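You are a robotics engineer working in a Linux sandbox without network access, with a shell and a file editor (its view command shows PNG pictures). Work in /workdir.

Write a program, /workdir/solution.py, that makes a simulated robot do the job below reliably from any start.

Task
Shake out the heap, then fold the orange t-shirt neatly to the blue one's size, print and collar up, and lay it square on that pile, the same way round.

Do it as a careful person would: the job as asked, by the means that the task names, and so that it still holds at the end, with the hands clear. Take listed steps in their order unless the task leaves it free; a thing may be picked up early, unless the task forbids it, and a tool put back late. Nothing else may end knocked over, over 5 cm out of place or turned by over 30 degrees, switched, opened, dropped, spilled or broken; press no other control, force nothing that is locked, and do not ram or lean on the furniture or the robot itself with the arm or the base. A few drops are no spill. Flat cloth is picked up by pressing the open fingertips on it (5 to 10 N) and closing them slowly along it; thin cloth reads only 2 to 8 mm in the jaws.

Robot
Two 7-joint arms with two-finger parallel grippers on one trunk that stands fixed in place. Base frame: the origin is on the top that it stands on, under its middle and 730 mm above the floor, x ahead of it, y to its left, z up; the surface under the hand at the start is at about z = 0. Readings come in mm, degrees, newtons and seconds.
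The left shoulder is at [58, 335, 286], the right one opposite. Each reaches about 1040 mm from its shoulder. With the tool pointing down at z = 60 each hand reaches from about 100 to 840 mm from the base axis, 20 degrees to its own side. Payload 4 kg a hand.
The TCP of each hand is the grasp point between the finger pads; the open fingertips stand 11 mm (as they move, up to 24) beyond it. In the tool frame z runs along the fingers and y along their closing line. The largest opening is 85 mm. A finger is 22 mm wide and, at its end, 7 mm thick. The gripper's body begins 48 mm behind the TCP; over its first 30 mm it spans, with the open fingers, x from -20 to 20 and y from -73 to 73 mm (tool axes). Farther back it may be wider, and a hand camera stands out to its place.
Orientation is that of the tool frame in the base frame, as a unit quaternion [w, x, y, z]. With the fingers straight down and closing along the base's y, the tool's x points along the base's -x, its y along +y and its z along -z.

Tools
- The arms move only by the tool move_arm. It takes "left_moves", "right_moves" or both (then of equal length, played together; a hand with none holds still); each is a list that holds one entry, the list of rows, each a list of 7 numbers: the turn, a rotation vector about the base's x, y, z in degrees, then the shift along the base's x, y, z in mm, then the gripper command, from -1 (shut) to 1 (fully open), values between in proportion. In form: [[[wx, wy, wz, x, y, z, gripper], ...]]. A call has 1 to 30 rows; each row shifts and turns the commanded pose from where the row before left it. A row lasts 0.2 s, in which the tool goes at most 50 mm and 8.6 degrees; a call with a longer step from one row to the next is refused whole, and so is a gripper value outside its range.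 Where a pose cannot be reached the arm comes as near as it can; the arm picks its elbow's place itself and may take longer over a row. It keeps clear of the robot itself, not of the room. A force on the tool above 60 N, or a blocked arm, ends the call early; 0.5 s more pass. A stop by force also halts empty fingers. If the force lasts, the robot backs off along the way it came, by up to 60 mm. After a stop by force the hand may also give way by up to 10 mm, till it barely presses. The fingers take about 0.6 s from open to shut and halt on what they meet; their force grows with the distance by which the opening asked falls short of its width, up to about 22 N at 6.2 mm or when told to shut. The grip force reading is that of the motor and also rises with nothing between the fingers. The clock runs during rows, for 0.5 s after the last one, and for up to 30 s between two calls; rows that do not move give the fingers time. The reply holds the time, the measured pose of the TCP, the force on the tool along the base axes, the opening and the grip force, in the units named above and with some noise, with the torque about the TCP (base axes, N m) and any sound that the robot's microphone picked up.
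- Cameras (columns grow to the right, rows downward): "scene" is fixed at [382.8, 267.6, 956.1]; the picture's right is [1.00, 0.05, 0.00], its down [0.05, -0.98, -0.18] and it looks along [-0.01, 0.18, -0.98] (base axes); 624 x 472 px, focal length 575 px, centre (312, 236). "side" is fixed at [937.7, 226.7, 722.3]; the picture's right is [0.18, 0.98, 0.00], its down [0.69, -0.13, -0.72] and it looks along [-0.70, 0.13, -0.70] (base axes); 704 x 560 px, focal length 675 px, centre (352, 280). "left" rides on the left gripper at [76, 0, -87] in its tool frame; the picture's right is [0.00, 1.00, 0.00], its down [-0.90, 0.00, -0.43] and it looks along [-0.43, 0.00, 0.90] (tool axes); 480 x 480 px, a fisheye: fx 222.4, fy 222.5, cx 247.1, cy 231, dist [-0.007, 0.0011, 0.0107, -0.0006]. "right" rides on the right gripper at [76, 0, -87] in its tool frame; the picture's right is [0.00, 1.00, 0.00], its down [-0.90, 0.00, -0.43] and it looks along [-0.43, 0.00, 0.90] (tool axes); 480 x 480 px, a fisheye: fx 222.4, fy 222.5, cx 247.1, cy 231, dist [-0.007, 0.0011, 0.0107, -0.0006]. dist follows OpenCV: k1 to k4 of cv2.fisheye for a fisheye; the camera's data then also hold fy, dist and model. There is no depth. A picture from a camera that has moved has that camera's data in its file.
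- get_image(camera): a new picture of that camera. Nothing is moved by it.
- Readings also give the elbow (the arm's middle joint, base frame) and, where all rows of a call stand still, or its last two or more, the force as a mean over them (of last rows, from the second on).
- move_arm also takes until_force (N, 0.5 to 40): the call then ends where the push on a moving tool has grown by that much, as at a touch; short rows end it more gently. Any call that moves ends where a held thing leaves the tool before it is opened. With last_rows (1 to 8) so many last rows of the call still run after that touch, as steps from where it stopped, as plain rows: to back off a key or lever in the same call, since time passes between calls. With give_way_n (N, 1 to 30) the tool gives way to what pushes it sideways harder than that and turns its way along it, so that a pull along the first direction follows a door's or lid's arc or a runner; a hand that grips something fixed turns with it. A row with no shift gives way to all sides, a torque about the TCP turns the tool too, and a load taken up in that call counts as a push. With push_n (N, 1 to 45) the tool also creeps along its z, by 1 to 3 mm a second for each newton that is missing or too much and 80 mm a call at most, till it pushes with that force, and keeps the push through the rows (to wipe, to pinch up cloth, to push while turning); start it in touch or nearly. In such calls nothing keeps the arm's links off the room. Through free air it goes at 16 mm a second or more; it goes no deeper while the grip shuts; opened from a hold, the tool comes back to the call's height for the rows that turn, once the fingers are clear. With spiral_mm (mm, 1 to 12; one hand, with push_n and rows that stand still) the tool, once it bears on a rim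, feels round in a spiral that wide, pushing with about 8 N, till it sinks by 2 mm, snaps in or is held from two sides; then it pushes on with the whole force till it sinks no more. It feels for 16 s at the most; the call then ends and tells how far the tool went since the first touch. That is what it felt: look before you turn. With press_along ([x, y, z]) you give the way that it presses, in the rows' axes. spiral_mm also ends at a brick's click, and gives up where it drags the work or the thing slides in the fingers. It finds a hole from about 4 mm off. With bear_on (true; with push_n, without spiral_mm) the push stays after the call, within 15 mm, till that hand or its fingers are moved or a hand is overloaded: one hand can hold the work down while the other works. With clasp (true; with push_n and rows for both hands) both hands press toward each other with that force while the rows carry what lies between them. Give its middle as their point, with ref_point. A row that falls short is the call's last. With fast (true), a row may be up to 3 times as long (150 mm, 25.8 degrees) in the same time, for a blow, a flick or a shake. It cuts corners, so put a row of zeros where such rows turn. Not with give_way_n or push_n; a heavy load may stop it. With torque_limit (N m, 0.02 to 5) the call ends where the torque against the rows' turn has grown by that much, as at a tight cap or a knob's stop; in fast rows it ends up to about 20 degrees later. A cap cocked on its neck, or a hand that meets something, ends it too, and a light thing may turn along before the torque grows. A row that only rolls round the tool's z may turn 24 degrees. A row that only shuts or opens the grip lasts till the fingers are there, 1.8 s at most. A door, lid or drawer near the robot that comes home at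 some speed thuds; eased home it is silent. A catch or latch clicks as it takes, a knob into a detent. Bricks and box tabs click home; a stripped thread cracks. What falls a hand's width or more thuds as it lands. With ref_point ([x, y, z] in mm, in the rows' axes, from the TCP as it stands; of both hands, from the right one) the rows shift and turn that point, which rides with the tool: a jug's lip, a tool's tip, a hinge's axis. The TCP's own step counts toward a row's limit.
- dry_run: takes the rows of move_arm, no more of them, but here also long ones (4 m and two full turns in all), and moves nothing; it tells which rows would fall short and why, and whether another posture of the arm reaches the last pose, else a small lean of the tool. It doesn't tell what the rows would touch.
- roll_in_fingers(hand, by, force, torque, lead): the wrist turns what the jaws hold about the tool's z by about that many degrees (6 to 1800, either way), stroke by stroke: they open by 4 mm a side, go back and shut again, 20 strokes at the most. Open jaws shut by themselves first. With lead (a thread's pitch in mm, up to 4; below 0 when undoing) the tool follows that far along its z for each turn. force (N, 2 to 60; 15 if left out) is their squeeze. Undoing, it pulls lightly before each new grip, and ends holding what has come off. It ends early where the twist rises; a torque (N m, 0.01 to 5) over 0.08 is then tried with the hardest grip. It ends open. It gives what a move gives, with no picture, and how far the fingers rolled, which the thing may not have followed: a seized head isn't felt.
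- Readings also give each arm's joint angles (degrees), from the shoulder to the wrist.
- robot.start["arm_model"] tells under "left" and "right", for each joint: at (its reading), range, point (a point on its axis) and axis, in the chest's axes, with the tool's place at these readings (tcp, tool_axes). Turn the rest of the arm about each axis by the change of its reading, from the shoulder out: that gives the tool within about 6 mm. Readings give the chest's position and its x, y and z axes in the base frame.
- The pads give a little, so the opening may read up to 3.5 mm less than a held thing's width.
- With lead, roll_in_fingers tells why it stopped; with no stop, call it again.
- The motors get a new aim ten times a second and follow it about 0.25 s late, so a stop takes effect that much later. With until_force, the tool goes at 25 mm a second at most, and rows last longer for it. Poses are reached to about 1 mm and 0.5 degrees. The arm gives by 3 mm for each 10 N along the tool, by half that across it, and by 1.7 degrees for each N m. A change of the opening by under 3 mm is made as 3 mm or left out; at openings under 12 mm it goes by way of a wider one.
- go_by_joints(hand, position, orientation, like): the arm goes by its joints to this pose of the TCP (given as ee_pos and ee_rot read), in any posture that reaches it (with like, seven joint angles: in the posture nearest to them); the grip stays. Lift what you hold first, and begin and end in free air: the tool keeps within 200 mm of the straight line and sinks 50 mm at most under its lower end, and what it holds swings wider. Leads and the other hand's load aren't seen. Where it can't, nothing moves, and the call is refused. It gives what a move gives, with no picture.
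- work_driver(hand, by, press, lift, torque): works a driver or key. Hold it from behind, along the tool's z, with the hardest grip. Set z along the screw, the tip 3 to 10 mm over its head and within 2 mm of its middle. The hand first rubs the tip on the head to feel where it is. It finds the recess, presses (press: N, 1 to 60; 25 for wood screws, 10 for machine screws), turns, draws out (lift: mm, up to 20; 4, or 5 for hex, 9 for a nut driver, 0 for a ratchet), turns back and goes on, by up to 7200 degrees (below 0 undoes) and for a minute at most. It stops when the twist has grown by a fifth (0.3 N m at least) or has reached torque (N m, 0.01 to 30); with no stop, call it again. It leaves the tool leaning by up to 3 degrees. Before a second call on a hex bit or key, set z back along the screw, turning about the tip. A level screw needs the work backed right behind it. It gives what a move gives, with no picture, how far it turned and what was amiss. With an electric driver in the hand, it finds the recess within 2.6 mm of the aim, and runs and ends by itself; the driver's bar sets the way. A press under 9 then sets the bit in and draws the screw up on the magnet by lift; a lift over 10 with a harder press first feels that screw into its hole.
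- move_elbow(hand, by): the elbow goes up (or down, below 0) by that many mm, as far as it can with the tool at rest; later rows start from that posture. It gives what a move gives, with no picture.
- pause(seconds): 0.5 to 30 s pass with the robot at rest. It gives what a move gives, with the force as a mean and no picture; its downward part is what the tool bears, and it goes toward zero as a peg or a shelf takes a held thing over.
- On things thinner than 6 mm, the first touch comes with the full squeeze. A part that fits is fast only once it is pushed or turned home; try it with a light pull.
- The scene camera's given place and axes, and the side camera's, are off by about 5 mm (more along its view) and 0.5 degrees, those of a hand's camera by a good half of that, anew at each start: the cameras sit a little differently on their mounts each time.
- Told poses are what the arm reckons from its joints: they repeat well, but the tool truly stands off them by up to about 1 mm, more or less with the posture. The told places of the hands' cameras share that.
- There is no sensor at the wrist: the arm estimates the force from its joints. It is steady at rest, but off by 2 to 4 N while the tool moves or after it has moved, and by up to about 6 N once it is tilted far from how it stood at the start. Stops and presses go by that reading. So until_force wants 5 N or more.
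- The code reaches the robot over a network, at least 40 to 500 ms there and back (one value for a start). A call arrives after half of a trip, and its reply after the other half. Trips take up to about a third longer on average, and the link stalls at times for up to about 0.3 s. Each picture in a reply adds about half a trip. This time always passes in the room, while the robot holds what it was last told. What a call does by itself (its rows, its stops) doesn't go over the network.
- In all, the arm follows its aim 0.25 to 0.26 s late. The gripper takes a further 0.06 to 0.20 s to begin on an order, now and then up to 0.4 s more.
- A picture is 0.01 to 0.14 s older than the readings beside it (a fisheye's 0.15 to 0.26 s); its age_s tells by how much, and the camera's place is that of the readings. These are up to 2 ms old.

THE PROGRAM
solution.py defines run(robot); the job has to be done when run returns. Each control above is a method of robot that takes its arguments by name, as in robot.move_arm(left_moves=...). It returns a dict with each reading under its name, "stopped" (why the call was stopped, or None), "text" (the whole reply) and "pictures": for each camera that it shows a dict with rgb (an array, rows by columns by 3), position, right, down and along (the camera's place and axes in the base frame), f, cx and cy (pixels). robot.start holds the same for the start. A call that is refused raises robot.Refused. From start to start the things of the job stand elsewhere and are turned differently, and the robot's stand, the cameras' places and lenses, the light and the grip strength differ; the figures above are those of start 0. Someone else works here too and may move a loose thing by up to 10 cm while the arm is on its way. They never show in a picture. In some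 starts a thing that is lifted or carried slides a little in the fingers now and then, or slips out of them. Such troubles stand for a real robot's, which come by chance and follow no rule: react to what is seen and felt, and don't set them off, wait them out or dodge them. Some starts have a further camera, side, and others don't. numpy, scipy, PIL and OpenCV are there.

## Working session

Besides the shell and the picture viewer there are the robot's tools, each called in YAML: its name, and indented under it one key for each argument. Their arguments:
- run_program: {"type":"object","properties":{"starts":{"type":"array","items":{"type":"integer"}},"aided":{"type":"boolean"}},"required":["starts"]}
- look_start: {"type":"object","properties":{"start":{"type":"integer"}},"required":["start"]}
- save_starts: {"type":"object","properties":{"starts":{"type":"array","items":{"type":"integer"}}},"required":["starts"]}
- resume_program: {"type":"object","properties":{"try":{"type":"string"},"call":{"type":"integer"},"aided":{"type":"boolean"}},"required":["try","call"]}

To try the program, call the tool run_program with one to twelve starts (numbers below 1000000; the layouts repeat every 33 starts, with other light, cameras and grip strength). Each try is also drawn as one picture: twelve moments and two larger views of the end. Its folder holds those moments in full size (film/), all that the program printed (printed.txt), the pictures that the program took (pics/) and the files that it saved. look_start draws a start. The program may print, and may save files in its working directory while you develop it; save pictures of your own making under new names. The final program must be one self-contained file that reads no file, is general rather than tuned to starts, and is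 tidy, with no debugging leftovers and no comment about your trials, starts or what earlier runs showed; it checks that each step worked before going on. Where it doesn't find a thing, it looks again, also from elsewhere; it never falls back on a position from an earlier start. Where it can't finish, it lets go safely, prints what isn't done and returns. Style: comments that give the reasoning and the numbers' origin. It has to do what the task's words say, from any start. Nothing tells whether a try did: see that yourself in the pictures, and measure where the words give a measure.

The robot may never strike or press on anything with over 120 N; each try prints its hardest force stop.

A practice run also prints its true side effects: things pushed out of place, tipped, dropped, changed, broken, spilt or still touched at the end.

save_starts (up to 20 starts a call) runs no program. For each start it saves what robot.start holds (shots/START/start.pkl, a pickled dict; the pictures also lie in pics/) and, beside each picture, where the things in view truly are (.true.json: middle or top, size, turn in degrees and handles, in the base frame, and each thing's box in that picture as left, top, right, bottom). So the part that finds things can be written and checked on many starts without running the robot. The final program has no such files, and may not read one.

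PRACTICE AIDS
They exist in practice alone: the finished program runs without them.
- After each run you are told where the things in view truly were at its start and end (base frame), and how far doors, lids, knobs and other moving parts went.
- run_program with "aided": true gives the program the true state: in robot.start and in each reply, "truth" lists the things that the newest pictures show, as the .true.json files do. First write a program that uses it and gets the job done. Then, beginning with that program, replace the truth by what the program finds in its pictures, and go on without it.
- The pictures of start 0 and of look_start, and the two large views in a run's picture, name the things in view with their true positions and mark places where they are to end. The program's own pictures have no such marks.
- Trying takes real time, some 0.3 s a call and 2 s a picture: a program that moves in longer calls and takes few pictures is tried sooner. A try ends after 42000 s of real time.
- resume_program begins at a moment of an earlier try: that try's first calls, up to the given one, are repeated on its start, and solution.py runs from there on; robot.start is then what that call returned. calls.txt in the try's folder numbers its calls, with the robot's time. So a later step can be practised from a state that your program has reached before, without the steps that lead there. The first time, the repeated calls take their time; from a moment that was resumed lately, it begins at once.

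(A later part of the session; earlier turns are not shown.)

```bash
cd /workdir; cat src/a_geometry.py src/b_vision.py
```

```text
"""Shake out a t-shirt, fold it to the size of the folded ones and lay it on their pile.

The shirt is only ever gripped while it lies on the table, and each step is
chosen from what the two hand cameras see there:

  heap             lift it by a tip, shake it and trail it out: its far end is a corner
  two far corners  stretch it between the hands, shake it, lay it down: the hem lies open
  hem              take both its corners and lay the shirt flat, print down
  flat shirt       fold both sides in, then the hem up
  packet           take it by the fold and lay it on the pile, which turns the print up

Lengths are in mm, angles in degrees and forces in N, all in the base frame.
"""
import itertools

import cv2
import numpy as np
from scipy import ndimage
from scipy.spatial import cKDTree
from scipy.spatial.transform import Rotation

HANDS = ("left", "right")


class Setback(Exception):
    """A step did not work; the hands let go and the job goes on from what is seen."""


class Stuck(Exception):
    """The job cannot be finished."""


# ---------------------------------------------------------------- plane geometry

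def length(v):
    return np.linalg.norm(v, axis=-1)


def unit(v):
    return v / (length(v)[..., None] + 1e-9)


def dot(a, b):
    return np.sum(a * b, axis=-1)


def bearing(v):
    return np.degrees(np.arctan2(v[..., 1], v[..., 0]))


def toward(angle):
    return np.stack([np.cos(np.radians(angle)), np.sin(np.radians(angle))], -1)


def right_of(v):
    return np.stack([v[..., 1], -v[..., 0]], -1)


def wrap(angle, period=360):
    return (angle + period / 2) % period - period / 2


def placed(points, origin, axis):
    """Points given as (across, along) in a frame at origin whose 'along' is axis."""
    points = np.asarray(points, float)
    return origin + points[..., :1] * right_of(axis) + points[..., 1:] * axis


def local(points, origin, axis):
    """The inverse of placed()."""
    return np.stack([dot(points - origin, right_of(axis)), dot(points - origin, axis)], -1)


def resampled(polygon, step):
    """Evenly spaced points along a closed polygon."""
    ring = np.vstack([polygon, polygon[:1]]).astype(float)
    way = np.r_[0, np.cumsum(length(np.diff(ring, axis=0)))]
    at = np.arange(0, way[-1], step)
    return np.column_stack([np.interp(at, way, ring[:, k]) for k in (0, 1)])


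def excess(value, limit, scale):
    """A cost that is zero up to the limit and 1 at one scale beyond it."""
    return (np.maximum(value - limit, 0) / scale) ** 2


# ---------------------------------------------------------------- maps of the table

# Maps cover what the arms reach, in cells of about one hand camera pixel.
CELL = 2.0
MAP_CORNER = np.array([-200.0, -950.0])
MAP_XY = MAP_CORNER + CELL * np.stack(np.meshgrid(np.arange(620), np.arange(950)), -1)


def lookup(grid, points):
    cells = np.rint((points - MAP_CORNER) / CELL).astype(int)
    return grid[cells[..., 1].clip(0, grid.shape[0] - 1), cells[..., 0].clip(0, grid.shape[1] - 1)]


def filled(polygon):
    mask = np.zeros(MAP_XY.shape[:2], np.uint8)
    cv2.fillPoly(mask, [np.rint((polygon - MAP_CORNER) / CELL).astype(np.int32)], 1)
    return mask > 0


def depth_inside(mask):
    """Distance from the mask's border, negative outside it."""
    inner, outer = (cv2.distanceTransform(m.astype(np.uint8), cv2.DIST_L2, 5) for m in (mask, ~mask))
    return CELL * np.clip(np.where(mask, inner - 0.5, 0.5 - outer), -1000, 1000)


def disc(diameter):
    cells = int(diameter / CELL) | 1
    return cv2.getStructuringElement(cv2.MORPH_ELLIPSE, (cells, cells))


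def opened(mask, diameter):
    return cv2.morphologyEx(mask.astype(np.uint8), cv2.MORPH_OPEN, disc(diameter)) > 0


def closed(mask, diameter):
    return cv2.morphologyEx(mask.astype(np.uint8), cv2.MORPH_CLOSE, disc(diameter)) > 0


def area(mask):
    return mask.sum() * CELL ** 2


def main_patch(mask, within):
    """The connected patch that covers most of 'within', with its holes filled."""
    labels, _ = ndimage.label(mask)
    counts = np.bincount(labels[within & mask], minlength=1)
    if not counts.any():
        return np.zeros_like(mask)
    return ndimage.binary_fill_holes(labels == counts.argmax())


def outline(mask):
    rings, _ = cv2.findContours(mask.astype(np.uint8), cv2.RETR_EXTERNAL, cv2.CHAIN_APPROX_NONE)
    return MAP_CORNER + CELL * max(rings, key=cv2.contourArea)[:, 0]


def hull(points):
    return cv2.convexHull(points.astype(np.float32))[:, 0].astype(float)


# ---------------------------------------------------------------- seeing

class View:
    """A hand camera's picture, sorted by colour and laid onto level planes."""

    def __init__(self, picture, obstacles=()):
        self.camera = picture
        rgb = cv2.GaussianBlur(np.asarray(picture["rgb"], np.float32), (0, 0), 0.8) + 3
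        # Colour ratios don't change with shade; taken against the wood's, nor with the light.
        red = np.log(rgb[..., 0] / rgb[..., 1])
        warm = np.log(rgb[..., 0] / rgb[..., 2])
        rows, columns = np.indices(red.shape)
        # The lens's circle, without the part that shows the hand's own fingers.
        clear = np.hypot(columns - picture["cx"], rows - picture["cy"]) < 1.06 * picture["f"]
        clear &= rows - picture["cy"] < np.where(np.abs(columns - picture["cx"]) < 125, 22, 60)
        clear = clear.astype(np.uint8)
        for *centre, radius in obstacles:
            rim, ahead = self.project(centre + radius * unit(np.array(list(itertools.product((-1, 0, 1), repeat=3)))))
            if ahead.any():
                cv2.fillConvexPoly(clear, np.rint(hull(rim)).astype(np.int32), 0)
        woody = (clear > 0) & (red > 0.12) & (red < 0.46) & (warm - red > 0.24)
        wood_red, wood_warm = (np.median(red[woody]), np.median(warm[woody])) if woody.sum() > 2000 else (0.28, 0.75)
        red, warm = red - wood_red, warm - wood_warm
        # Against the wood the shirt is 0.35 redder, the floor 0.5 and the blue shirt 1.4 colder.
        self.layers = {"clear": clear - 0.5, "orange": red - 0.17, "blue": -0.95 - warm,
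                       "wood": np.minimum(0.11 - np.abs(red - 0.02), 0.24 - np.abs(warm))}
        self.brightness = rgb[..., 1]

    def project(self, points):
        """Pixels of points in the fisheye picture, and whether they lie in its field."""
        camera = self.camera
        ray = points - np.asarray(camera["position"])
        x, y, z = (ray @ np.asarray(camera[axis]) for axis in ("right", "down", "along"))
        off_axis = np.hypot(x, y) + 1e-9
        angle = np.arctan2(off_axis, z)
        scale = angle * np.polyval([*camera["dist"][::-1], 1], np.minimum(angle, 1.3) ** 2) / off_axis
        return np.stack([camera["cx"] + camera["f"] * scale * x, camera["cy"] + camera["fy"] * scale * y], -1), angle < 1.3

    def laid(self, z, *images):
        pixels = self.project(np.dstack([MAP_XY, np.full(MAP_XY.shape[:2], z)]))[0].astype(np.float32)
        return [cv2.remap(image.astype(np.float32), pixels, None, cv2.INTER_LINEAR, borderValue=-1) for image in images]

    def shows(self, colour, z):
        """Maps of where the plane at height z has that colour, and of where it is seen at all."""
        score, clear = self.laid(z, self.layers[colour], self.layers["clear"])
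        return (score > 0) & (clear > 0), clear > 0


def find_table(views):
    """The table top is convex, so the hull of the wood seen also spans what lies on it."""
    votes = 0
    for view in views:
        wood, seen = view.shows("wood", 0)
        votes = votes + 2 * wood.astype(int) - seen
    wood = opened(votes > 0, 24)
    wood = main_patch(wood, length(MAP_XY - (250, 0)) < 300)
    return filled(hull(outline(wood))) if area(wood) > 300 ** 2 else None


def agreed(views, colour, z, within):
    """The patch of that colour at height z on which the views agree.

    Their borders are averaged where they differ by no more than the cameras'
    mounting error (4 mm each). A larger difference is the parallax of something
    higher, and there the innermost border is the true one.
    """
    depths = []
    for view in views:
        mask, seen = view.shows(colour, z)
        patch = main_patch(closed(opened(mask, 6), 10), within)
        depth = np.where(patch, depth_inside(patch | ~seen), depth_inside(patch))
        depths.append(np.ma.array(depth, mask=~(seen | patch)))
    depths = np.ma.stack(depths)
    return main_patch(np.minimum(depths.mean(0), depths.min(0) + 4).filled(-1) > 0, within)


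def print_on(view, patch, z):
    """The pale print within a patch of cloth: it is over 1.6 times as bright."""
    brightness, clear = view.laid(z, view.brightness, view.layers["clear"])
    inner = (depth_inside(patch) > 10) & (clear > 0)
    return inner & (brightness > 1.6 * np.median(brightness[inner])) if inner.any() else inner


class Box:
    """The rectangle of a folded shirt; its axis points from the fold to the collar."""

    def __init__(self, mask, collar_way):
        self.mask = mask
        rim = outline(mask)
        sides = toward(cv2.minAreaRect(rim.astype(np.float32))[2] + np.arange(0, 360, 90))
        self.axis = sides[np.argmax(sides @ collar_way)]
        self.centre = MAP_XY[mask].mean(0)
        # The two long sides give the direction better than the rounded corners do.
        for _ in range(3):
            s, t = local(rim, self.centre, self.axis).T
            middle = np.abs(t) < 0.32 * np.ptp(t)
            (slope_a, left), (slope_b, right) = (np.polyfit(t[middle & side], s[middle & side], 1) for side in (s < 0, s > 0))
            fold = np.median(t[(t < 0) & (np.abs(s) < 0.4 * (right - left))])
            collar = np.percentile(t, 97)
            self.centre = placed([(left + right) / 2, (fold + collar) / 2], self.centre, self.axis)
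            self.axis = unit(placed([(slope_a + slope_b) / 2, 1], 0, self.axis))
        self.size = np.array([right - left, collar - fold]) + CELL
        self.sticks_out = (np.abs(local(rim, self.centre, self.axis)) - self.size / 2).max()
        self.fullness = area(mask) / self.size.prod()

    def point(self, across, along):
        """A point in shares of the size, from -0.5 to 0.5."""
        return placed(self.size * (across, along), self.centre, self.axis)

    def corners(self):
        return np.array([self.point(*share) for share in ((-.5, -.5), (.5, -.5), (.5, .5), (-.5, .5))])


# The pile is two folded shirts of 21 mm each.
PILE_TOP = 42.0


def find_pile(views, table):
    """The blue shirt, if all of it is seen. Its print lies in the half away from the collar."""
    z = PILE_TOP - 6  # its rounded edge is widest a little under the top
    mask = agreed(views, "blue", z, table)
    if area(mask) < 150 ** 2:
        return None
    marks = np.any([print_on(view, mask, z) for view in views], 0)
    if area(marks) < 500:
        return None
    box = Box(mask, unit(MAP_XY[mask].mean(0) - MAP_XY[marks].mean(0)))
    seen = np.any([view.shows("blue", z)[1] for view in views], 0)
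    whole = (lookup(depth_inside(seen), outline(mask)) > 5).mean() > 0.9
    return box if whole and box.fullness > 0.85 else None


# Half the outline of the shirt lying flat, as (across, along) from the middle of its hem,
# measured in the hand cameras' pictures.
HEM_CORNER, ARMPIT, CUFF_LOW, CUFF_TOP = (157, 0), (157, 272), (222, 258), (262, 352)
SHOULDER, COLLAR_END, NAPE = (157, 402), (62, 430), (0, 418)
HALF_SHIRT = np.array([HEM_CORNER, ARMPIT, CUFF_LOW, CUFF_TOP, SHOULDER, COLLAR_END], float)
SHIRT = np.vstack([HALF_SHIRT, [NAPE], HALF_SHIRT[::-1] * (-1, 1)])
SHIRT_RIM = resampled(SHIRT, 8)
SHIRT_LENGTH = COLLAR_END[1]


def matched(origin, axis, tree, weights=1.0, rounds=15):
    """Move the shirt's outline rigidly onto the nearest points of a seen outline."""
    for reach in np.geomspace(40, 8, rounds):
        distance, nearest = tree.query(placed(SHIRT_RIM, origin, axis))
        trust = weights / (1 + (distance / reach) ** 2)
        model_mean, seen_mean = (np.average(p, 0, trust) for p in (SHIRT_RIM, tree.data[nearest]))
        model, seen = SHIRT_RIM - model_mean, tree.data[nearest] - seen_mean
        axis = unit(trust @ (model[:, 1:] * seen - model[:, :1] * right_of(seen)))
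        origin = seen_mean - placed(model_mean, 0, axis)
    return origin, axis


class Cloth:
    """What is seen of the orange shirt."""

    def __init__(self, views, mask, z):
        self.mask = mask
        self.rim = resampled(outline(mask), 3)
        self.tree = cKDTree(self.rim)
        self.depth = depth_inside(mask)
        self.centre = MAP_XY[mask].mean(0)
        self.print = max((print_on(view, mask, z) & ~view.shows("orange", z)[0] for view in views), key=area)
        self.print_up = area(self.print) > 400  # the whole print covers about 3500 mm2
        middle = SHIRT_RIM.mean(0)
        fits = [matched(self.centre - placed(middle, 0, axis), axis, self.tree) for axis in toward(np.arange(0, 360, 30))]
        shapes = [filled(placed(SHIRT, *fit)) for fit in fits]
        overlaps = [(shape & mask).sum() / (shape | mask).sum() for shape in shapes]
        self.overlap = max(overlaps)
        self.origin, self.axis = fits[np.argmax(overlaps)]

    def spot(self, point):
        """Where a point of the flat shirt lies, going by the outline round it."""
        weights = np.exp(-0.5 * (length(SHIRT_RIM - point) / 55) ** 2)
        return placed(point, *matched(self.origin, self.axis, self.tree, weights))

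    def tips(self):
        """Corners of the outline and their outward directions, the most prominent first."""
        corners = cv2.approxPolyDP(hull(self.rim).astype(np.float32), 6, True)[:, 0].astype(float)
        cells = MAP_XY[self.mask]
        near = [cells[length(cells - corner) < 45] for corner in corners]
        outward = unit(corners - [part.mean(0) for part in near])
        bluntness = np.array([len(part) for part in near]) * CELL ** 2 / (np.pi * 45 ** 2)
        return corners, outward, bluntness

    def hems(self):
        """Straight edges of the hem's length between two square corners, as (corners, inward)."""
        corners, _, _ = self.tips()
        found = []
        for a, b in itertools.permutations(corners, 2):
            half, middle, inward = length(b - a) / 2, (a + b) / 2, -right_of(unit(b - a))
            if not 0.86 < half / HEM_CORNER[0] < 1.08 or lookup(self.depth, middle + 40 * inward) < 15:
                continue
            edge = [(s, 0) for s in np.linspace(-half, half, 12)]
            sides = [(s, t) for s in (-half, half) for t in (15, 30, 45, 60, 75, 90)]
            error = np.sqrt(np.mean(lookup(self.depth, placed(edge + sides, middle, inward)) ** 2))
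            if error < 14:
                found.append((error, np.array([a, b]), inward))
        return [hem[1:] for hem in sorted(found, key=lambda hem: hem[0])]
```

```bash
cd /workdir; cat src/c_arms.py; cat dev/base2.py dev/exp2.py
```

```text
# ---------------------------------------------------------------- a model of the arms

# From robot.start["arm_model"]; the shut fingertips stand 24 mm beyond the TCP.
SHOULDERS = np.array([[60.0, 330.0, 286.0], [60.0, -330.0, 286.0]])
UPPER_ARM, FOREARM, TIP = 421.0, 314.0, 24.3
WRIST_TO_TIP = 309.5 + TIP
# The elbow's range keeps the wrist 243 to 735 mm from the shoulder; these leave a margin.
NEAREST, FARTHEST = 275.0, 712.0

# A pose is 7 numbers: the place of the shut fingertips, the bearing of the tool's x
# (the camera's side), the lean of the fingers from straight down as a vector, the opening.
XY, XYZ, Z, HEADING, LEAN, WIDTH = slice(0, 2), slice(0, 3), 2, 3, slice(4, 6), 6
UPRIGHT = np.zeros(2)


def pose(xy, z, heading, lean=UPRIGHT, width=0.0):
    xy = np.asarray(xy, float)
    parts = xy[..., 0], xy[..., 1], z, heading, lean[..., 0], lean[..., 1], width
    return np.stack(np.broadcast_arrays(*parts), -1)


def altered(q, z=None, width=None, shift=UPRIGHT):
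    return pose(q[..., XY] + shift, q[..., Z] if z is None else z, q[..., HEADING], q[..., LEAN],
                q[..., WIDTH] if width is None else width)


def track(*poses):
    """One hand's poses in a row; leading axes number alternatives."""
    return np.stack(np.broadcast_arrays(*poses), -2)


# An idle hand waits ahead of its own shoulder and a little outward.
PARKED = np.array([pose((430, 420), 300, 14, width=60), pose((430, -420), 300, -14, width=60)])


def orientation(q):
    flat = q.reshape(-1, 7)
    lean = Rotation.from_rotvec(np.c_[right_of(flat[:, LEAN]), np.zeros(len(flat))], degrees=True)
    return lean * Rotation.from_euler("xz", np.c_[np.full(len(flat), 180), flat[:, HEADING]], degrees=True)


def finger_axis(q):
    tilt = np.radians(length(q[..., LEAN]))[..., None]
    return np.concatenate([unit(q[..., LEAN]) * np.sin(tilt), -np.cos(tilt)], -1)


def azimuth(hand, xy):
    return bearing(xy - SHOULDERS[hand, XY])


def within_reach(hand, q):
    """The pose with the fingers leant just so far that the elbow stays in its range."""
    q = q.copy()
    outward = unit(q[..., XY] - SHOULDERS[hand, XY])
    for _ in range(8):
        span = length(q[..., XYZ] - WRIST_TO_TIP * finger_axis(q) - SHOULDERS[hand])
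        more = np.degrees((span - span.clip(NEAREST, FARTHEST)) / WRIST_TO_TIP)
        q[..., LEAN] += outward * more.clip(-12, 12)[..., None]
    return q


def posture(hand, q):
    """Tool axes, wrist and elbow of an arm that holds its elbow up."""
    axes = orientation(q).as_matrix().reshape(q.shape[:-1] + (3, 3))
    wrist = q[..., XYZ] - WRIST_TO_TIP * axes[..., 2]
    line = wrist - SHOULDERS[hand]
    span = length(line).clip(150, UPPER_ARM + FOREARM - 1)[..., None]
    line = unit(line)
    along = (span ** 2 + UPPER_ARM ** 2 - FOREARM ** 2) / (2 * span)
    up = unit([0, 0, 1] - line * line[..., 2:])
    return axes, wrist, SHOULDERS[hand] + along * line + np.sqrt(UPPER_ARM ** 2 - along ** 2) * up


def angle_between(a, b):
    return np.degrees(np.arccos(dot(unit(a), unit(b)).clip(-1, 1)))


# An arm as a chain of balls: upper arm, elbow, forearm, wrist, gripper, fingers, two cameras.
BALL_RADII = np.array([55, 55, 55, 65, 50, 50, 58, 48, 48, 50, 38, 15, 28, 35])
HAND_BALLS = slice(7, None)
# The two arms' columns and the camera post between them.
FIXED_BALLS = np.array([[x, y, z, 50] for x, y, _ in SHOULDERS for z in range(30, 300, 64)]
                       + [[0, 0, 30, 48]] + [[0, 0, z, 28] for z in range(90, 900, 60)], float)


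def balls(hand, axes, wrist, elbow):
    shoulder, x, z = SHOULDERS[hand], axes[..., 0], axes[..., 2]
    return np.stack([shoulder + (elbow - shoulder) * k for k in (0.25, 0.5, 0.75, 1)]
                    + [elbow + (wrist - elbow) * k for k in (1 / 3, 2 / 3)]
                    + [wrist + z * d for d in (0, 80, 160, 235, 280, 320)]
                    + [wrist + 222 * z + 76 * x, wrist + 150 * z - 50 * x], -2)


def gap(a, radii_a, b, radii_b):
    squared = dot(a, a)[..., :, None] + dot(b, b)[..., None, :] - 2 * a @ np.swapaxes(b, -1, -2)
    return (np.sqrt(np.maximum(squared, 0)) - radii_a[:, None] - radii_b).min((-1, -2))


def strain(plans):
    """How awkward plans [..., hand, step, pose] are: under 1 is easy, over 10 unlikely to work."""
    between = [plans[..., :-1, :] + np.diff(plans, axis=-2) * k for k in (1 / 3, 2 / 3)]
    plans = np.concatenate([plans] + between, -2)
    cost, bodies = 0, []
    for hand in (0, 1):
        asked = plans[..., hand, :, :]
        q = within_reach(hand, asked)
        axes, wrist, elbow = posture(hand, q)
        body = balls(hand, axes, wrist, elbow)
        span = length(wrist - SHOULDERS[hand])
        bend = angle_between(wrist - elbow, axes[..., 2])
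        hinge = np.cross(axes[..., 2], wrist - elbow)
        roll = q[..., HEADING] - azimuth(hand, q[..., XY])
        roll += wrap(np.degrees(np.arctan2(-dot(hinge, axes[..., 0]), dot(hinge, axes[..., 1]))) - roll)
        # Leant along their closing line, open fingers don't both reach the table.
        uneven = np.abs(axes[..., 2, 1]) * (q[..., Z] < 12) * (q[..., WIDTH] > 35)
        cost = (cost + excess(span, FARTHEST + 3, 5) + excess(-span, 3 - NEAREST, 8)
                + excess(bend, 102, 5) + excess(-bend, -22, 7)  # joint 6: end at 117, singular at 0
                + excess(np.abs(roll), 145, 9) + excess(np.abs(roll), 60, 300)  # joint 7: end at 175
                + excess(length(q[..., LEAN] - asked[..., LEAN]), 0, 35) + excess(uneven, 0, 0.03)
                + excess(-gap(body[..., 3:, :], BALL_RADII[3:], FIXED_BALLS[:, XYZ], FIXED_BALLS[:, 3]), -45, 13)
                + excess(-gap(body[..., HAND_BALLS, :], BALL_RADII[HAND_BALLS], body[..., :3, :], BALL_RADII[:3]), -30, 13))
        bodies.append(body)
    cost = cost + excess(-gap(bodies[0], BALL_RADII, bodies[1], BALL_RADII), -70, 17)
    return 0.7 * cost.max(-1) + 0.3 * cost.mean(-1)


def both(hand, own, other):
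    """Plans from the track of one hand and that of the other."""
    pair = np.broadcast_arrays(own, other)
    return np.stack(pair[::-1] if hand else pair, -3)


def wrist_choices(plans, free):
    """The jaws work the same half a turn on: plans with the two mildest rolls of each free hand."""
    choices = plans[None]
    for hand in free:
        roll = plans[..., hand, :, HEADING] - azimuth(hand, plans[..., hand, :, XY])
        middle = (roll.max(-1) + roll.min(-1))[..., None] / 2
        mild = wrap(middle, 180)
        first, second = choices.copy(), choices.copy()
        first[..., hand, :, HEADING] += mild - middle
        second[..., hand, :, HEADING] += mild - middle - np.copysign(180, mild)
        choices = np.concatenate([first, second])
    return choices


def easiest(plans, free=(0, 1), extra=0.0, start=None):
    """The best of plans [alternative, hand, step, pose], its number and its cost."""
    choices = whole = wrist_choices(plans, free)
    if start is not None:
        whole = np.concatenate([np.broadcast_to(start[:, None], choices.shape[:-2] + (1, 7)), choices], -2)
    cost = np.array([strain(c) for c in whole]) + extra
    roll, number = np.unravel_index(cost.argmin(), cost.shape)
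    return choices[roll, number], number, cost[roll, number]


# ---------------------------------------------------------------- moving

class Arms:
    """Turns poses into rows and keeps track of what was last commanded."""

    def __init__(self, robot):
        self.robot = robot
        self.reading = robot.start
        self.aim = np.array([self.measured(hand) for hand in (0, 1)])

    def read(self, hand, name):
        return np.array(self.reading[f"{HANDS[hand]}_{name}"], float)

    def joint_sense(self, hand):
        """The arms are mirrored: joints 1 and 7 of the left one count clockwise."""
        return 1 if hand else -1

    def measured(self, hand):
        turn = Rotation.from_quat(np.roll(self.read(hand, "ee_rot"), -1))
        axis = turn.apply([0, 0, 1])
        tip = self.read(hand, "ee_pos") + TIP * axis
        lean = unit(axis[XY]) * angle_between(axis, np.array([0, 0, -1.0]))
        upright = Rotation.from_rotvec([*right_of(-lean), 0], degrees=True) * turn
        about = azimuth(hand, tip[XY]) + self.joint_sense(hand) * self.read(hand, "joint angles")[6]
        heading = about + wrap(bearing(upright.apply([1, 0, 0])) - about)
        return pose(tip[XY], tip[Z], heading, lean, min(self.read(hand, "opening"), 85.0))

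    def body(self, hand):
        axes, wrist, _ = posture(hand, self.measured(hand))
        return balls(hand, axes, wrist, self.read(hand, "elbow"))

    def holds(self, hand):
        """Empty jaws shut to 0.0 mm; a single layer of the shirt reads over 1 mm."""
        return self.aim[hand, WIDTH] == 0 and self.read(hand, "opening") > 0.6

    def steps(self, start, goal, stride, turn):
        """Poses [step, hand] from start to goal, at most a stride and a turn apart."""
        def at(shares):
            line = start + (goal - start) * shares[:, None, None]
            return np.stack([within_reach(hand, line[:, hand]) for hand in (0, 1)], 1)

        shares = np.linspace(0, 1, 61)
        change = np.diff(at(shares), axis=0)
        swing = np.hypot(change[..., HEADING], length(change[..., LEAN]))
        effort = np.r_[0, np.cumsum(np.maximum(length(change[..., XYZ]) / stride, swing / turn).max(1) + 1e-9)]
        count = max(1, int(np.ceil(effort[-1] - 1e-3)))
        return at(np.interp(np.linspace(0, effort[-1], count + 1)[1:], effort, shares))

    def follow(self, plan, stride=48, fast=False, **options):
        """Move through plan [hand, step, pose]; stride is in mm a row, one value or one a step."""
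        poses = [self.aim]
        goals = np.swapaxes(plan, 0, 1)
        for start, goal, pace in zip([self.aim, *goals], goals, np.broadcast_to(stride, len(goals))):
            poses.extend(self.steps(start, goal, pace, 13 if fast else 7.8))
        rows, ends = [], []
        for before, after in zip(poses, poses[1:]):
            turn = (orientation(after) * orientation(before).inv()).as_rotvec(degrees=True)
            shift = after[:, XYZ] - before[:, XYZ]
            size = max(length(turn).max() / 8.5, length(shift).max() / 49.5) / (3 if fast else 1)
            parts = int(size) + 1
            rows += [np.c_[turn / parts, shift / parts, (after[:, WIDTH] / 42.5 - 1).clip(-1, 1)]] * parts
            ends += [before + (after - before) * (k + 1) / parts for k in range(parts)]
        for first in range(0, len(rows), 30):
            part = np.array(rows[first:first + 30])
            self.reading = self.robot.move_arm(left_moves=[part[:, 0].tolist()], right_moves=[part[:, 1].tolist()],
                                               fast=fast, **options)
            self.aim = ends[first + len(part) - 1].copy()
            # A pressed hand gives 3 mm for 10 N, so 20 mm off means that the rows weren't played.
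            missed = max(length(self.measured(hand)[XYZ] - self.aim[hand, XYZ]) for hand in (0, 1)) > 20
            if self.reading["stopped"] or missed or "out of reach" in self.reading["text"]:
                for hand in (0, 1):
                    self.aim[hand, :WIDTH] = self.measured(hand)[:WIDTH]
                if self.reading["stopped"] or missed or first + 30 < len(rows):
                    return False
        return True

    def must_follow(self, plan, stride=48, fast=False):
        if not self.follow(plan, stride, fast):
            raise Setback(f"a move ended early ({self.reading['stopped'] or 'out of reach'})")

    def raise_elbow(self, hand):
        """Rolling the wrist makes the elbow drift sideways; put it back where strain() expects it."""
        q = self.aim[hand]
        axes, wrist, elbow = posture(hand, q)
        joints = self.read(hand, "joint angles")
        if length(self.read(hand, "elbow") - elbow) < 45 and max(abs(joints[2]), abs(joints[4]) - 30) < 45:
            return
        ahead = azimuth(hand, wrist[XY])
        upper, sense = elbow - SHOULDERS[hand], self.joint_sense(hand)
        like = [sense * ahead, np.degrees(np.arctan2(upper[XY] @ toward(ahead), upper[Z])), 0,
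                angle_between(upper, wrist - elbow), 0, angle_between(wrist - elbow, axes[:, 2]),
                sense * (q[HEADING] - ahead)]
        try:
            self.reading = self.robot.go_by_joints(
                hand=HANDS[hand], position=(q[XYZ] - TIP * axes[:, 2]).tolist(),
                orientation=np.roll(orientation(q).as_quat()[0], 1).tolist(), like=[float(a) for a in like])
        except self.robot.Refused:
            return
        self.aim[hand, :WIDTH] = self.measured(hand)[:WIDTH]


import time,os,pickle
import numpy as np, cv2
from scipy.spatial.transform import Rotation as Rot
HANDS=("left","right")
SH={'left':np.array([60,330,286.]),'right':np.array([60,-330,286.])}
def say(*a):
    with open('log.txt','a') as f: print(*a,file=f)
def unit(v):
    v=np.asarray(v,float); return v/np.linalg.norm(v)
norm=np.linalg.norm
def ang(v): return np.degrees(np.arctan2(v[1],v[0]))
def dirv(a): return np.array([np.cos(np.radians(a)),np.sin(np.radians(a))])
def wrap(a,m=360): return (a+m/2)%m-m/2
def rot(q):
    return Rot.from_rotvec([q[5],-q[4],0],degrees=True)*Rot.from_euler('z',q[3],degrees=True)*Rot.from_euler('x',180,degrees=True)
def az(h,p): return ang(np.asarray(p)[:2]-SH[h][:2])
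def head_for(h,p,close,bias=0):
    a=az(h,p)+bias; return a+wrap(close+90-a,180)
def ext(w): return 24.3-57*(1-np.sqrt(1-((w/2-5.5)/57)**2))
def T(p=None,z=None,hd=None,lean=None,w=None):
    q=np.full(7,np.nan)
    if p is not None:q[:2]=np.asarray(p)[:2]
    if z is not None:q[2]=z
    if hd is not None:q[3]=hd
    if lean is not None:q[4:6]=lean
    if w is not None:q[6]=w
    return q
class Arms:
    def __init__(s,robot):
        s.r=robot; s.t0=time.time()
        st=robot.start
        s.tr(st)
        if 'left_ee_pos' not in st: st=robot.pause(seconds=0.5)
        s.w={h:(0 if st[h+'_gripper_force']>8 else min(85,st[h+'_opening'])) for h in HANDS}
        s.read(st)
        say('wall',time.strftime('%H:%M:%S')); s.log('start')
    def read(s,r):
        s.last=r; s.q={}
        for h in HANDS:
            R=Rot.from_quat(r[h+'_ee_rot'],scalar_first=True); z=R.apply([0,0,1]); p=r[h+'_ee_pos']
            l=np.degrees(np.arctan2(norm(z[:2]),-z[2]))*z[:2]/(norm(z[:2])+1e-9)
            hd=ang((Rot.from_rotvec([-l[1],l[0],0],degrees=True)*R).apply([1,0,0]))
            ref=az(h,p)+r[h+'_joint angles'][6]*(-1 if h=='left' else 1)
            s.q[h]=np.array([*p,ref+wrap(hd-ref),*l,s.w[h]])
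        s.tr(r)
    def tr(s,r):
        for t in r.get('truth',[]) or []:
            if 'orange' in t['name']:
                s.T=t; s.K=dict(zip(['H1','H2','S1','S2','N','C'],np.array(t['own_corners']+[t['neck'],t['centre']])))
            if 'blue t' in t['name']: s.B=t
    def log(s,tag='',r=None,hs=HANDS):
        r=r or s.last
        if 'time' in r:
            say(tag,'t',r['time'],'real %.0f'%(time.time()-s.t0),(r['stopped'] or '')[:90],*['| %s %s F%s w%s'%(h[0],[round(x) for x in r[h+'_ee_pos'][:2]]+r[h+'_ee_pos'][2:],[round(x) for x in r[h+'_ft_force']],r[h+'_opening']) for h in hs])
            say('    #q',*[[int(x) for x in r[h+'_joint angles']] for h in hs])
            for l in r['text'].split('\n'):
                if not l.startswith(('time','left_','right_','chest','left joints','right joints','stopped')): say('    !',l[:200])
        for t in r.get('truth',[]) or []:
            if 'orange' in t['name']: say('    #',str([v for k,v in t.items() if k in('own_corners','neck','lies_open','top_z')]).replace('.0,',',').replace('.0]',']'),{k:v for k,v in t.items() if k not in('own_corners','neck','lies_open','top_z','name','box','corners','centre')})
    def rows(s,rows,tag='',**kw):
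        r=s.r.move_arm(**{h+'_moves':[[[float(x) for x in q] for q in v]] for h,v in rows.items()},**kw)
        for h,v in rows.items(): s.w[h]=(v[-1][6]+1)*42.5
        s.read(r); s.log('%s[%d]'%(tag,len(v)),hs=list(rows)); return r
    def path(s,legs,tag='',**kw):
        hs=[h for h in HANDS if any(h in l for l in legs)]
        cur={h:s.q[h].copy() for h in hs}; rows={h:[] for h in hs}
        fast=kw.get('fast')
        for l in legs:
            n=l.get('n',1); to={}
            for h in hs:
                t=l.get(h,T()); to[h]=np.where(np.isnan(t),cur[h],t); d=to[h]-cur[h]
                n=max(n,int(np.ceil(norm(d[:3])/l.get('step',70 if fast else 49))),int(np.ceil(np.hypot(abs(d[3])+0.3*norm(d[4:6]),norm(d[4:6]))/l.get('turn',15 if fast else 8.3))))
            for h in hs:
                qs=np.linspace(cur[h],to[h],n+1)
                for a,b in zip(qs,qs[1:]):
                    rows[h].append([*(rot(b)*rot(a).inv()).as_rotvec(degrees=True),*(b-a)[:3],(b[6] if l.get('ramp') else to[h][6])/42.5-1])
            cur=to
        N=len(rows[hs[0]])
        for k in range(0,N,30):
            r=s.rows({h:v[k:k+30] for h,v in rows.items()},tag,**kw)
            if r['stopped']:break
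        return r
    def go(s,tag='',**t):
        kw={k:t.pop(k) for k in list(t) if k not in HANDS+('step','n','ramp','turn')}
        return s.path([t],tag,**kw)
    def pics(s,tag,*cams):
        out={}
        for c in cams:
            r=s.r.get_image(camera=c); out[c]=r['pictures'][c]; s.tr(r)
        say('pics',tag,cams,'real %.0f'%(time.time()-s.t0),'open',s.T['lies_open']); s.log('',r)
        pickle.dump((out,s.T),open(f'look_{tag}.pkl','wb'))
        return out
def startno(): return int(os.getcwd().split('start')[-1].split('_')[0])
def pinch(a,pts,w=45,z0=0.5):
    hd={h:head_for(h,p,c,20 if h=='left' else -20) for h,(p,c) in pts.items()}
    a.path([{h:T(p,140,hd[h],[0,0],w) for h,(p,c) in pts.items()},{},{h:T(z=50) for h in pts},dict(step=10,**{h:T(z=ext(w)+z0+6) for h in pts}),dict(n=2,**{h:T(z=ext(w)+z0) for h in pts})],'down',fast=True)
    z={h:a.q[h][2] for h in pts}
    a.path([dict(n=4,ramp=True,**{h:T(z=z[h]+1.6,w=14) for h in pts}),dict(n=3,**{h:T(z=z[h]+2.2,w=0) for h in pts})],'shut')
def pair(c,e,s,z,hd=None,lean=None,w=None):
    return {h:T(np.asarray(c)+sg*e*s/2,z,None if hd is None else hd[h],lean,w) for h,sg in zip(HANDS,(1,-1))}
def lay2(a,u0,u1,v,s0,s1=None,ztop=500,lean=35):
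    e=np.array([0,1.]); d=np.array([np.sign(u1-u0),0.])
    hd={h:head_for(h,[400,v+sg*s0/2],0,20*sg) for h,sg in zip(HANDS,(1,-1))}
    hd={h:a.q[h][3]+wrap(hd[h]-a.q[h][3],180) for h in HANDS}
    a.path([{h:T(z=150) for h in HANDS},pair([420,v],e,s0,ztop,hd,[15,0])],'lift',fast=True)
    s=s0
    if s1:
        a.path([dict(step=5,**pair([420,v],e,s1,ztop))],'stretch',until_force=6)
        s=norm(a.q['left'][:2]-a.q['right'][:2])-15
    a.path([pair([420,v],e,s-20,ztop-90),pair([420,v],e,s,ztop+10),{},pair([420,v],e,s-20,ztop-90),pair([420,v],e,s,ztop+10),{},dict(step=45,**pair([u0,v],e,s,440,lean=[35,0] if d[0]<0 else [0,0]))],'shake',fast=True)
    a.path([dict(step=40,**pair([u1-d[0]*40,v],e,s,45,lean=-d*lean)),dict(step=20,**pair([u1,v],e,s,36))],'lay')
    a.path([dict(n=3,**pair([u1+d[0]*3,v],e,s,40,w=35)),pair([u1+d[0]*30,v],e,s,70),pair([u1+d[0]*30,v],e,s,130)],'free')
def look(a,tag,hs=HANDS,c=(400,-150)):
    a.path([{h:T(z=max(a.q[h][2],150)) for h in hs},{h:T([c[0]-40,c[1]+(260 if h=='left' else -260)],400,-70 if h=='left' else 70,[0,-10 if h=='left' else 10],85) for h in hs}],'look',fast=True)
    a.pics(tag,*hs,'scene')
def lay1(a,h,u0,u1,v):
    a.path([{h:T(z=200)},{h:T([u0-60,v],560,lean=45*dirv(az(h,[u0,v])))},{h:T([u0,v],500),'step':30}],'lift',fast=True)
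    a.path([{h:T([u1+30,v+100],50,lean=[0,0]),'step':40},{h:T([u1,v+105],40),'step':20}],'lay1')
def inset(a,k,d=12):
    p=a.K[k][:2]; return p+d*unit(a.K['C'][:2]-p), ang(p-a.K['C'][:2])
def run(robot):
    a=Arms(robot); n=startno()
    a.go('neutral',fast=True,**{h:T(hd=az(h,a.q[h])) for h in HANDS})
    plan={5:('two',0),38:('two',90),14:('S2',90),47:('S2',0),21:('H1',90),54:('H1',0),9:('H2',90),42:('H2',0),16:('S2',45),49:('N',0),18:('top',0),51:('top2',0)}
    kind,cl=plan[n]
    if kind=='two':
        pinch(a,{h:(a.K[k][:2],inset(a,k)[1]+cl) for h,k in (('left','S1'),('right','S2'))})
        lay2(a,660,190,-160,340,520)
    elif kind in('S2','H1','H2'):
        pinch(a,{'left':(a.K['S1'][:2],inset(a,'S1')[1]+cl)})
        lay1(a,'left',660,170,-200); look(a,'a',['right'])
        pinch(a,{'right':inset(a,kind,8)})
        lay2(a,660,190,-160,250 if kind=='H2' else 360,540)
    else:
        if kind=='N': pinch(a,{'left':(a.K['N'][:2],inset(a,'N')[1]+90)})
        else:
            C=a.K['C'] if kind=='top' else a.K['H1']+[15,0,0]
            a.path([dict(left=T(C,170,w=50)),dict(left=T(z=95 if kind=='top' else 45),step=30),dict(left=T(z=93 if kind=='top' else 43,w=0),n=4)],'top',fast=True)
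        lay1(a,'left',660,170,-200); look(a,'a',['right'])
        k=max(['H1','H2','S1','S2'],key=lambda k:norm(a.K[k][:2]-a.q['left'][:2]))
        pinch(a,{'right':inset(a,k,8)})
        a.path([dict(left=T(z=45,w=50),n=3),dict(left=T(z=200)),dict(left=T([350,200],350))],'free',fast=True)
        lay1(a,'right',660,200,-250); look(a,'b',['left'])
        return
    look(a,'b')
    if a.T['lies_open']<0.6: return
    K=a.K; top=(K['S1']+K['S2'])[:2]/2; hem=(K['H1']+K['H2'])[:2]/2; up=unit(top-hem)
    if n in(5,14,9,16): ps=[K[k][:2]+0.38*(K['N']-K[k])[:2]-up*5 for k in('S1','S2')]
    else: ps=[K[k][:2]+0.12*(hem-K[k][:2])+up*8 for k in('H1','H2')]
    ps.sort(key=lambda p:-p[1])
    pinch(a,{h:(p,ang(up)) for h,p in zip(HANDS,ps)})
    lay2(a,150,620,-160,norm(ps[0]-ps[1])-10,380)
    look(a,'c')
```

```bash
cd /workdir; cat dev/t1.py dev/show.py dev/mont.py dev/geo.py dev/kin.py; ls runs/005_start5 runs/005_start5/* | head -60; cat runs/005_start14/log.txt | cut -c1-260
```

```text
import lib as L,pickle,json,numpy as np,time,glob
from show import *
for s in range(0,40,3):
    d=pickle.load(open(f'../shots/{s}/start.pkl','rb'));t={}
    for c in d['pictures']:
        for x in json.load(open(f'../shots/{s}/pics/000_{c}.true.json'))['things']: t[x['name']]=x
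    t0=time.time();V=[L.View(d['pictures'][h]) for h in L.HANDS];tb=L.find_table(V);b=L.find_pile(V,tb);B=t['folded blue t-shirt']
    print(s,'%.1fs'%(time.time()-t0),None if b is None else (L.local(b.centre,np.array(B['centre'][:2]),L.toward(B['yaw']+90)).round(),L.wrap(L.bearing(b.axis)-B['yaw']-90).round(1),b.size.round(),round(b.fullness,2)))
ims=[]
for f in sorted(glob.glob('../runs/005*/look_b.pkl')):
    p,T=pickle.load(open(f,'rb'));V=[L.View(p[h]) for h in L.HANDS if h in p];t0=time.time()
    m=L.agreed(V,'orange',5,L.length(L.MAP_XY-(400,0))<400)
    if L.area(m)<1e4:continue
    c=L.Cloth(V,m,5);im=canvas(L,V[0],5);poly(L,im,c.rim,(255,255,0));dots(L,im,c.tips()[0],(0,255,0))
    for h,i in c.hems():poly(L,im,h,(0,0,255),t=2)
    im[c.print]=(255,0,255)
    ims.append(crop(L,im,c.centre,320,f.split('/')[2]+' %.2f %.1fs'%(c.overlap,time.time()-t0)))
mont(ims,'m.png',5,320)
import numpy as np,cv2
from mont import mont
def canvas(L,view,z=0):
    im=np.dstack(view.laid(z,*[view.camera['rgb'][...,k] for k in(2,1,0)])).clip(0,255)
    return np.ascontiguousarray(np.clip(im*(200/max(1,np.percentile(view.camera['rgb'][:240],95))),0,255).astype(np.uint8))
def px(L,p): return np.rint((np.asarray(p)-L.MAP_CORNER)/L.CELL).astype(np.int32)
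def poly(L,im,p,c,closed=True,t=1): cv2.polylines(im,[px(L,p)],closed,c,t)
def dots(L,im,p,c,r=3):
    for q in px(L,np.reshape(p,(-1,2))): cv2.circle(im,tuple(map(int,q)),r,c,-1)
def crop(L,im,c,half,text=''):
    q=px(L,c);h=int(half/L.CELL);im=np.pad(im,((h,h),(h,h),(0,0)))[q[1]:q[1]+2*h,q[0]:q[0]+2*h]
    im=np.ascontiguousarray(im.transpose(1,0,2)[::-1,::-1])
    for i,t in enumerate(text.split('\n')): cv2.putText(im,t,(3,12+13*i),0,0.42,(0,255,255),1)
    return im
import sys,cv2,numpy as np,os
def mont(files,out,cols=3,h=480):
    ims=[]
    for f in files:
        im=cv2.imread(f) if isinstance(f,str) else f
        im=cv2.resize(im,(int(im.shape[1]*h/im.shape[0]),h),interpolation=cv2.INTER_AREA if h<im.shape[0] else cv2.INTER_CUBIC)
        if isinstance(f,str):
            g=min(2.5,200/np.percentile(im,98)); im=np.clip(im*max(g,1),0,255).astype(np.uint8)
            cv2.putText(im,os.path.basename(f)[:-4],(5,18),0,0.55,(0,255,255),1)
        ims.append(im)
    rows=[np.hstack(ims[i:i+cols]) for i in range(0,len(ims),cols)]
    W=max(r.shape[1] for r in rows)
    cv2.imwrite(out,np.vstack([np.pad(r,((0,0),(0,W-r.shape[1]),(0,0))) for r in rows]))
if __name__=='__main__':
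    mont(sys.argv[3:],'/workdir/dev/m.png',int(sys.argv[1]),int(sys.argv[2]))
import pickle,json,numpy as np,cv2
def project(p,P):
    d=np.asarray(P,float)-np.asarray(p['position'])
    x=d@np.asarray(p['right']);y=d@np.asarray(p['down']);z=d@np.asarray(p['along'])
    if p.get('model')=='fisheye':
        r=np.hypot(x,y)+1e-9;th=np.arctan2(r,z);k=p['dist']
        td=th*(1+k[0]*th**2+k[1]*th**4+k[2]*th**6+k[3]*th**8)
        return np.stack([p['cx']+p['f']*td*x/r,p['cy']+p['fy']*td*y/r],-1),th<1.1
    zz=np.maximum(z,1e-6)
    return np.stack([p['cx']+p['f']*x/zz,p['cy']+p['f']*y/zz],-1),z>0
def ortho(p,x0=-200,x1=1000,y0=-900,y1=900,mm=3,z=0):
    # up = +x, left = +y
    X,Y=np.meshgrid(np.arange(x1,x0,-mm),np.arange(y1,y0,-mm),indexing='ij')
    uv,ok=project(p,np.stack([X,Y,X*0+z],-1)); uv=uv.astype(np.float32)
    im=cv2.remap(p['rgb'],uv[...,0],uv[...,1],cv2.INTER_LINEAR); im[~ok]=0
    return im
def loadpic(path):
    p=json.load(open(path[:-4]+'.json')); p['rgb']=cv2.imread(path)[...,::-1].copy()
    for k in('position','right','down','along'):p[k]=np.array(p[k])
    return p
import numpy as np,pickle
from scipy.spatial.transform import Rotation as Rot
M=pickle.load(open('/workdir/shots/0/start.pkl','rb'))['arm_model']
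def rod(a,t):
    K=np.array([[0,-a[2],a[1]],[a[2],0,-a[0]],[-a[1],a[0],0]]); return np.eye(3)+np.sin(t)*K+(1-np.cos(t))*K@K
def fk(h,q):
    m=M[h];R=np.eye(3);t=np.array([0,0,285.8]);ps=[];ax=[]
    for i in range(7):
        a=np.array(m['axis'][i]);a/=np.linalg.norm(a);p=np.array(m['point'][i]);ps.append(R@p+t);ax.append(R@a)
        Ri=rod(a,np.radians(q[i]-m['at'][i]));t=t+R@(p-Ri@p);R=R@Ri
    return R@m['tcp']+t,R@np.array(m['tool_axes']).T,np.array(ps),np.array(ax)
def swivel(h,q):
    p,R,ps,ax=fk(h,q);s,e,w=ps[1],ps[3],ps[5];n=(w-s)/np.linalg.norm(w-s)
    up=np.array([0,0,1.])-n*n[2];up/=np.linalg.norm(up);l=np.cross(up,n)
    return np.degrees(np.arctan2((e-s)@l,(e-s)@up)),(e-s)@l
if __name__=='__main__':
    import re,sys
    for s in (16,5,49,9):
        L=open(f'/workdir/runs/005_start{s}/log.txt').read().split('\n');print(s)
        for a,b in zip(L,L[1:]):
            if '#q' in b:
                hs=re.findall(r'\| ([lr]) ',a);qs=[eval(x) for x in re.findall(r'\[.*?\]',b)]
                print('  ',a.split()[0],*[(h,q,np.round(swivel('left' if h=='l' else 'right',q)).tolist()) for h,q in zip(hs,qs)])
runs/005_start5/calls.txt
runs/005_start5/film.png
runs/005_start5/log.txt
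runs/005_start5/look_b.pkl
runs/005_start5/printed.txt
runs/005_start5/solution.py

runs/005_start5:
calls.txt
film
film.png
log.txt
look_b.pkl
pics
printed.txt
solution.py

runs/005_start5/film:
00_0s.png
01_7s.png
02_7s.png
03_15s.png
04_22s.png
05_22s.png
06_33s.png
07_33s.png
08_40s.png
09_41s.png
10_41s.png
11_41s.png

runs/005_start5/pics:
000_left.json
000_left.png
000_right.json
000_right.png
000_scene.json
000_scene.png
000_side.json
000_side.png
015_left.json
015_left.png
016_right.json
016_right.png
017_scene.json
017_scene.png
wall 13:50:13
start t 0.0 real 0  | l [430, 162, 281.0] F[0, 0, 0] w85.1 | r [450, -306, 300.9] F[0, 0, 0] w85.1
    #q [-9, 20, -46, 92, 15, 73, 140] [-47, 38, -88, 92, 38, 87, 136]
    # [112, [[571, -77, 1], [516, -78, 2], [473, 18, 1], [563, -153, 1]], 0.2, [418, -72, 4]] {}
neutral[12] t 3.2 real 11  | l [430, 162, 280.6] F[1, -1, -1] w85.1 | r [449, -306, 301.2] F[0, -1, -2] w85.1
    #q [49, 16, 33, 95, -9, 71, 9] [14, 11, 13, 94, -2, 74, 2]
    # [112, [[571, -77, 1], [516, -78, 2], [473, 18, 1], [563, -153, 1]], 0.2, [418, -72, 4]] {}
down[12] t 6.3 real 103  | l [474, 18, 24.3] F[0, 0, 5] w45.6
    #q [44, 47, 13, 91, -14, 42, 45]
    # [110, [[571, -77, 1], [516, -78, 2], [472, 17, 1], [564, -153, 1]], 0.2, [418, -72, 4]] {}
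shut[7] t 18.9 real 842  | l [474, 18, 26.7] F[0, -1, 5] w4.6
    #q [44, 47, 13, 91, -14, 42, 45]
    # [110, [[571, -77, 1], [517, -77, 2], [475, 16, 1], [564, -153, 1]], 0.19, [417, -71, 5]] {}
lift[13] t 22.7 real 968  | l [660, -200, 497.4] F[0, -1, 2] w4.2
    #q [44, 45, 15, 19, -14, 71, 32]
    # [500, [[665, -179, 2], [696, -249, 155], [674, -212, 480], [761, -281, 45]], 0.11, [704, -176, 270]] {}
lay1[19] t 27.5 real 1095  | l [171, -94, 40.6] F[2, 0, -1] w4.2
    #q [83, 39, 12, 108, -13, 33, 7]
    # [39, [[494, -228, 6], [455, -213, 19], [172, -96, 15], [613, -255, 10]], 0.37, [417, -96, 14]] {}
look[6] t 30.1 real 1182  | r [360, -410, 400.2] F[0, 0, -3] w85.1
    #q [-19, 2, 4, 88, -9, 94, 94]
    # [39, [[494, -228, 6], [455, -213, 19], [172, -96, 15], [613, -255, 10]], 0.37, [417, -96, 14]] {}
pics a ('right', 'scene') real 1209 open 0.37
    # [39, [[494, -228, 6], [455, -213, 19], [172, -96, 15], [613, -255, 10]], 0.37, [417, -96, 14]] {}
down[14] t 34.4 real 1349  | r [607, -251, 24.3] F[-2, -1, 4] w45.6
    #q [7, 51, -1, 82, 1, 46, 56]
    # [37, [[494, -228, 6], [455, -213, 19], [172, -96, 15], [612, -256, 9]], 0.37, [417, -96, 13]] {}
shut[7] t 42.3 real 1598  | r [606, -250, 26.7] F[-1, 2, 4] w4.2
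    #q [6, 50, -1, 83, 1, 46, 57]
    # [33, [[496, -229, 5], [459, -215, 15], [172, -96, 15], [605, -251, 19]], 0.37, [422, -102, 15]] {}
lift[9] t 45.6 real 1679  | l [419, 20, 499.3] F[-1, -1, -1] w4.2 | r [420, -341, 496.8] F[-2, -2, -4] w3.4
    #q [62, 17, 23, 52, 3, 99, 50] [-6, -2, -4, 76, 0, 91, 91]
    # [492, [[399, -322, 131], [410, -17, 144], [427, 18, 475], [422, -343, 489]], 0.22, [471, -172, 328]] {}
stretch[19] t 49.9 real 1771 stopped in row 18 (right hand): the force on the tool changed by as much as was asked; the | l [419, 91, 498.9] F[0, -4, -1] w4.2 | r [421, -412, 500.3] F[0, 4, -2] w3.4
    #q [58, 9, 23, 63, 5, 95, 55] [-12, -1, 3, 74, -4, 92, 105]
    # [494, [[420, -309, 168], [408, -17, 181], [426, 89, 474], [422, -415, 492]], 0.17, [467, -172, 429]] {}
shake[16] t 53.9 real 1868  | l [661, 86, 440.1] F[1, -2, 0] w4.2 | r [661, -404, 439.1] F[-3, 0, -2] w3.4
    #q [44, 25, 27, 61, 2, 63, 66] [-8, 15, 1, 74, -7, 55, 101]
    # [433, [[694, -307, 103], [694, -13, 115], [676, 83, 419], [665, -407, 432]], 0.18, [711, -171, 357]] {}
lay[18] t 60.5 real 2014  | l [374, 83, 177.7] F[3, -3, 1] w4.2 | r [402, -404, 203.7] F[-2, -1, -1] w3.4
    #q [23, 21, -46, 130, 75, 49, -37] [16, -3, 40, 145, -66, 12, 176]
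    ! right hand out of reach, approached as far as the arm can: row 10 (row 10: joint 4, 7 at its end (1 is at the shoulder); short by 40.0 mm and 0.0 degrees)
    # [198, [[561, -309, 2], [523, -17, 2], [390, 81, 157], [406, -407, 197]], 0.42, [444, -173, 112]] {}
free[9] t 62.6 real 2053  | l [342, 84, 154.6] F[2, -1, 1] w35.0 | r [398, -405, 202.5] F[-3, -2, -2] w35.0
    #q [31, 23, -44, 134, 78, 51, -47] [8, -3, 32, 144, -64, 13, 174]
    ! right hand out of reach, approached as far as the arm can: row 1 (row 1: joint 4, 7 at its end (1 is at the shoulder); short by 42.0 mm and 0.0 degrees)
    # [47, [[583, -314, 2], [503, -31, 3], [396, -34, 2], [402, -388, 28]], 0.48, [464, -238, 6]] {}
look[5] t 67.1 real 2068  | l [361, 110, 400.8] F[1, 0, -1] w85.1 | r [360, -410, 401.0] F[0, -1, -2] w84.7
    #q [-32, 18, -83, 84, 11, 85, 20] [-13, 1, 11, 88, -9, 93, 94]
    # [47, [[583, -314, 2], [503, -31, 3], [396, -34, 2], [402, -388, 28]], 0.48, [464, -238, 6]] {}
pics b ('left', 'right', 'scene') real 2076 open 0.48
    # [47, [[583, -314, 2], [503, -31, 3], [396, -34, 2], [402, -388, 28]], 0.48, [464, -238, 6]] {}
```

View /workdir/start0/pics/000_scene.png

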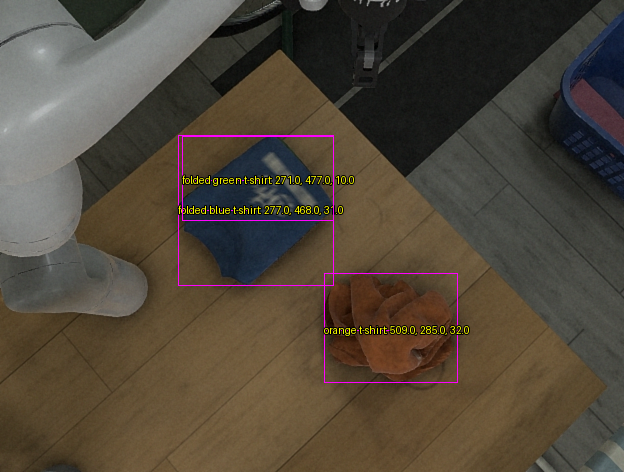

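```bash
cd /workdir/dev; cat ../src/a_geometry.py ../src/b_vision.py ../src/c_arms.py > lib.py; python t1.py
```

```text
0 0.5s None
3 0.4s None
6 0.3s None
9 0.3s None
12 0.4s (array([ 1., -4.]), np.float64(1.1), array([173., 207.]), np.float64(0.95))
15 0.4s None
18 0.4s None
21 0.4s None
24 0.5s (array([-3.,  5.]), np.float64(2.4), array([156., 198.]), np.float64(0.96))
27 0.5s (array([ 0., 34.]), np.float64(-2.1), array([139., 157.]), np.float64(1.29))
30 0.4s None
33 0.3s None
36 0.3s None
39 0.3s None
```

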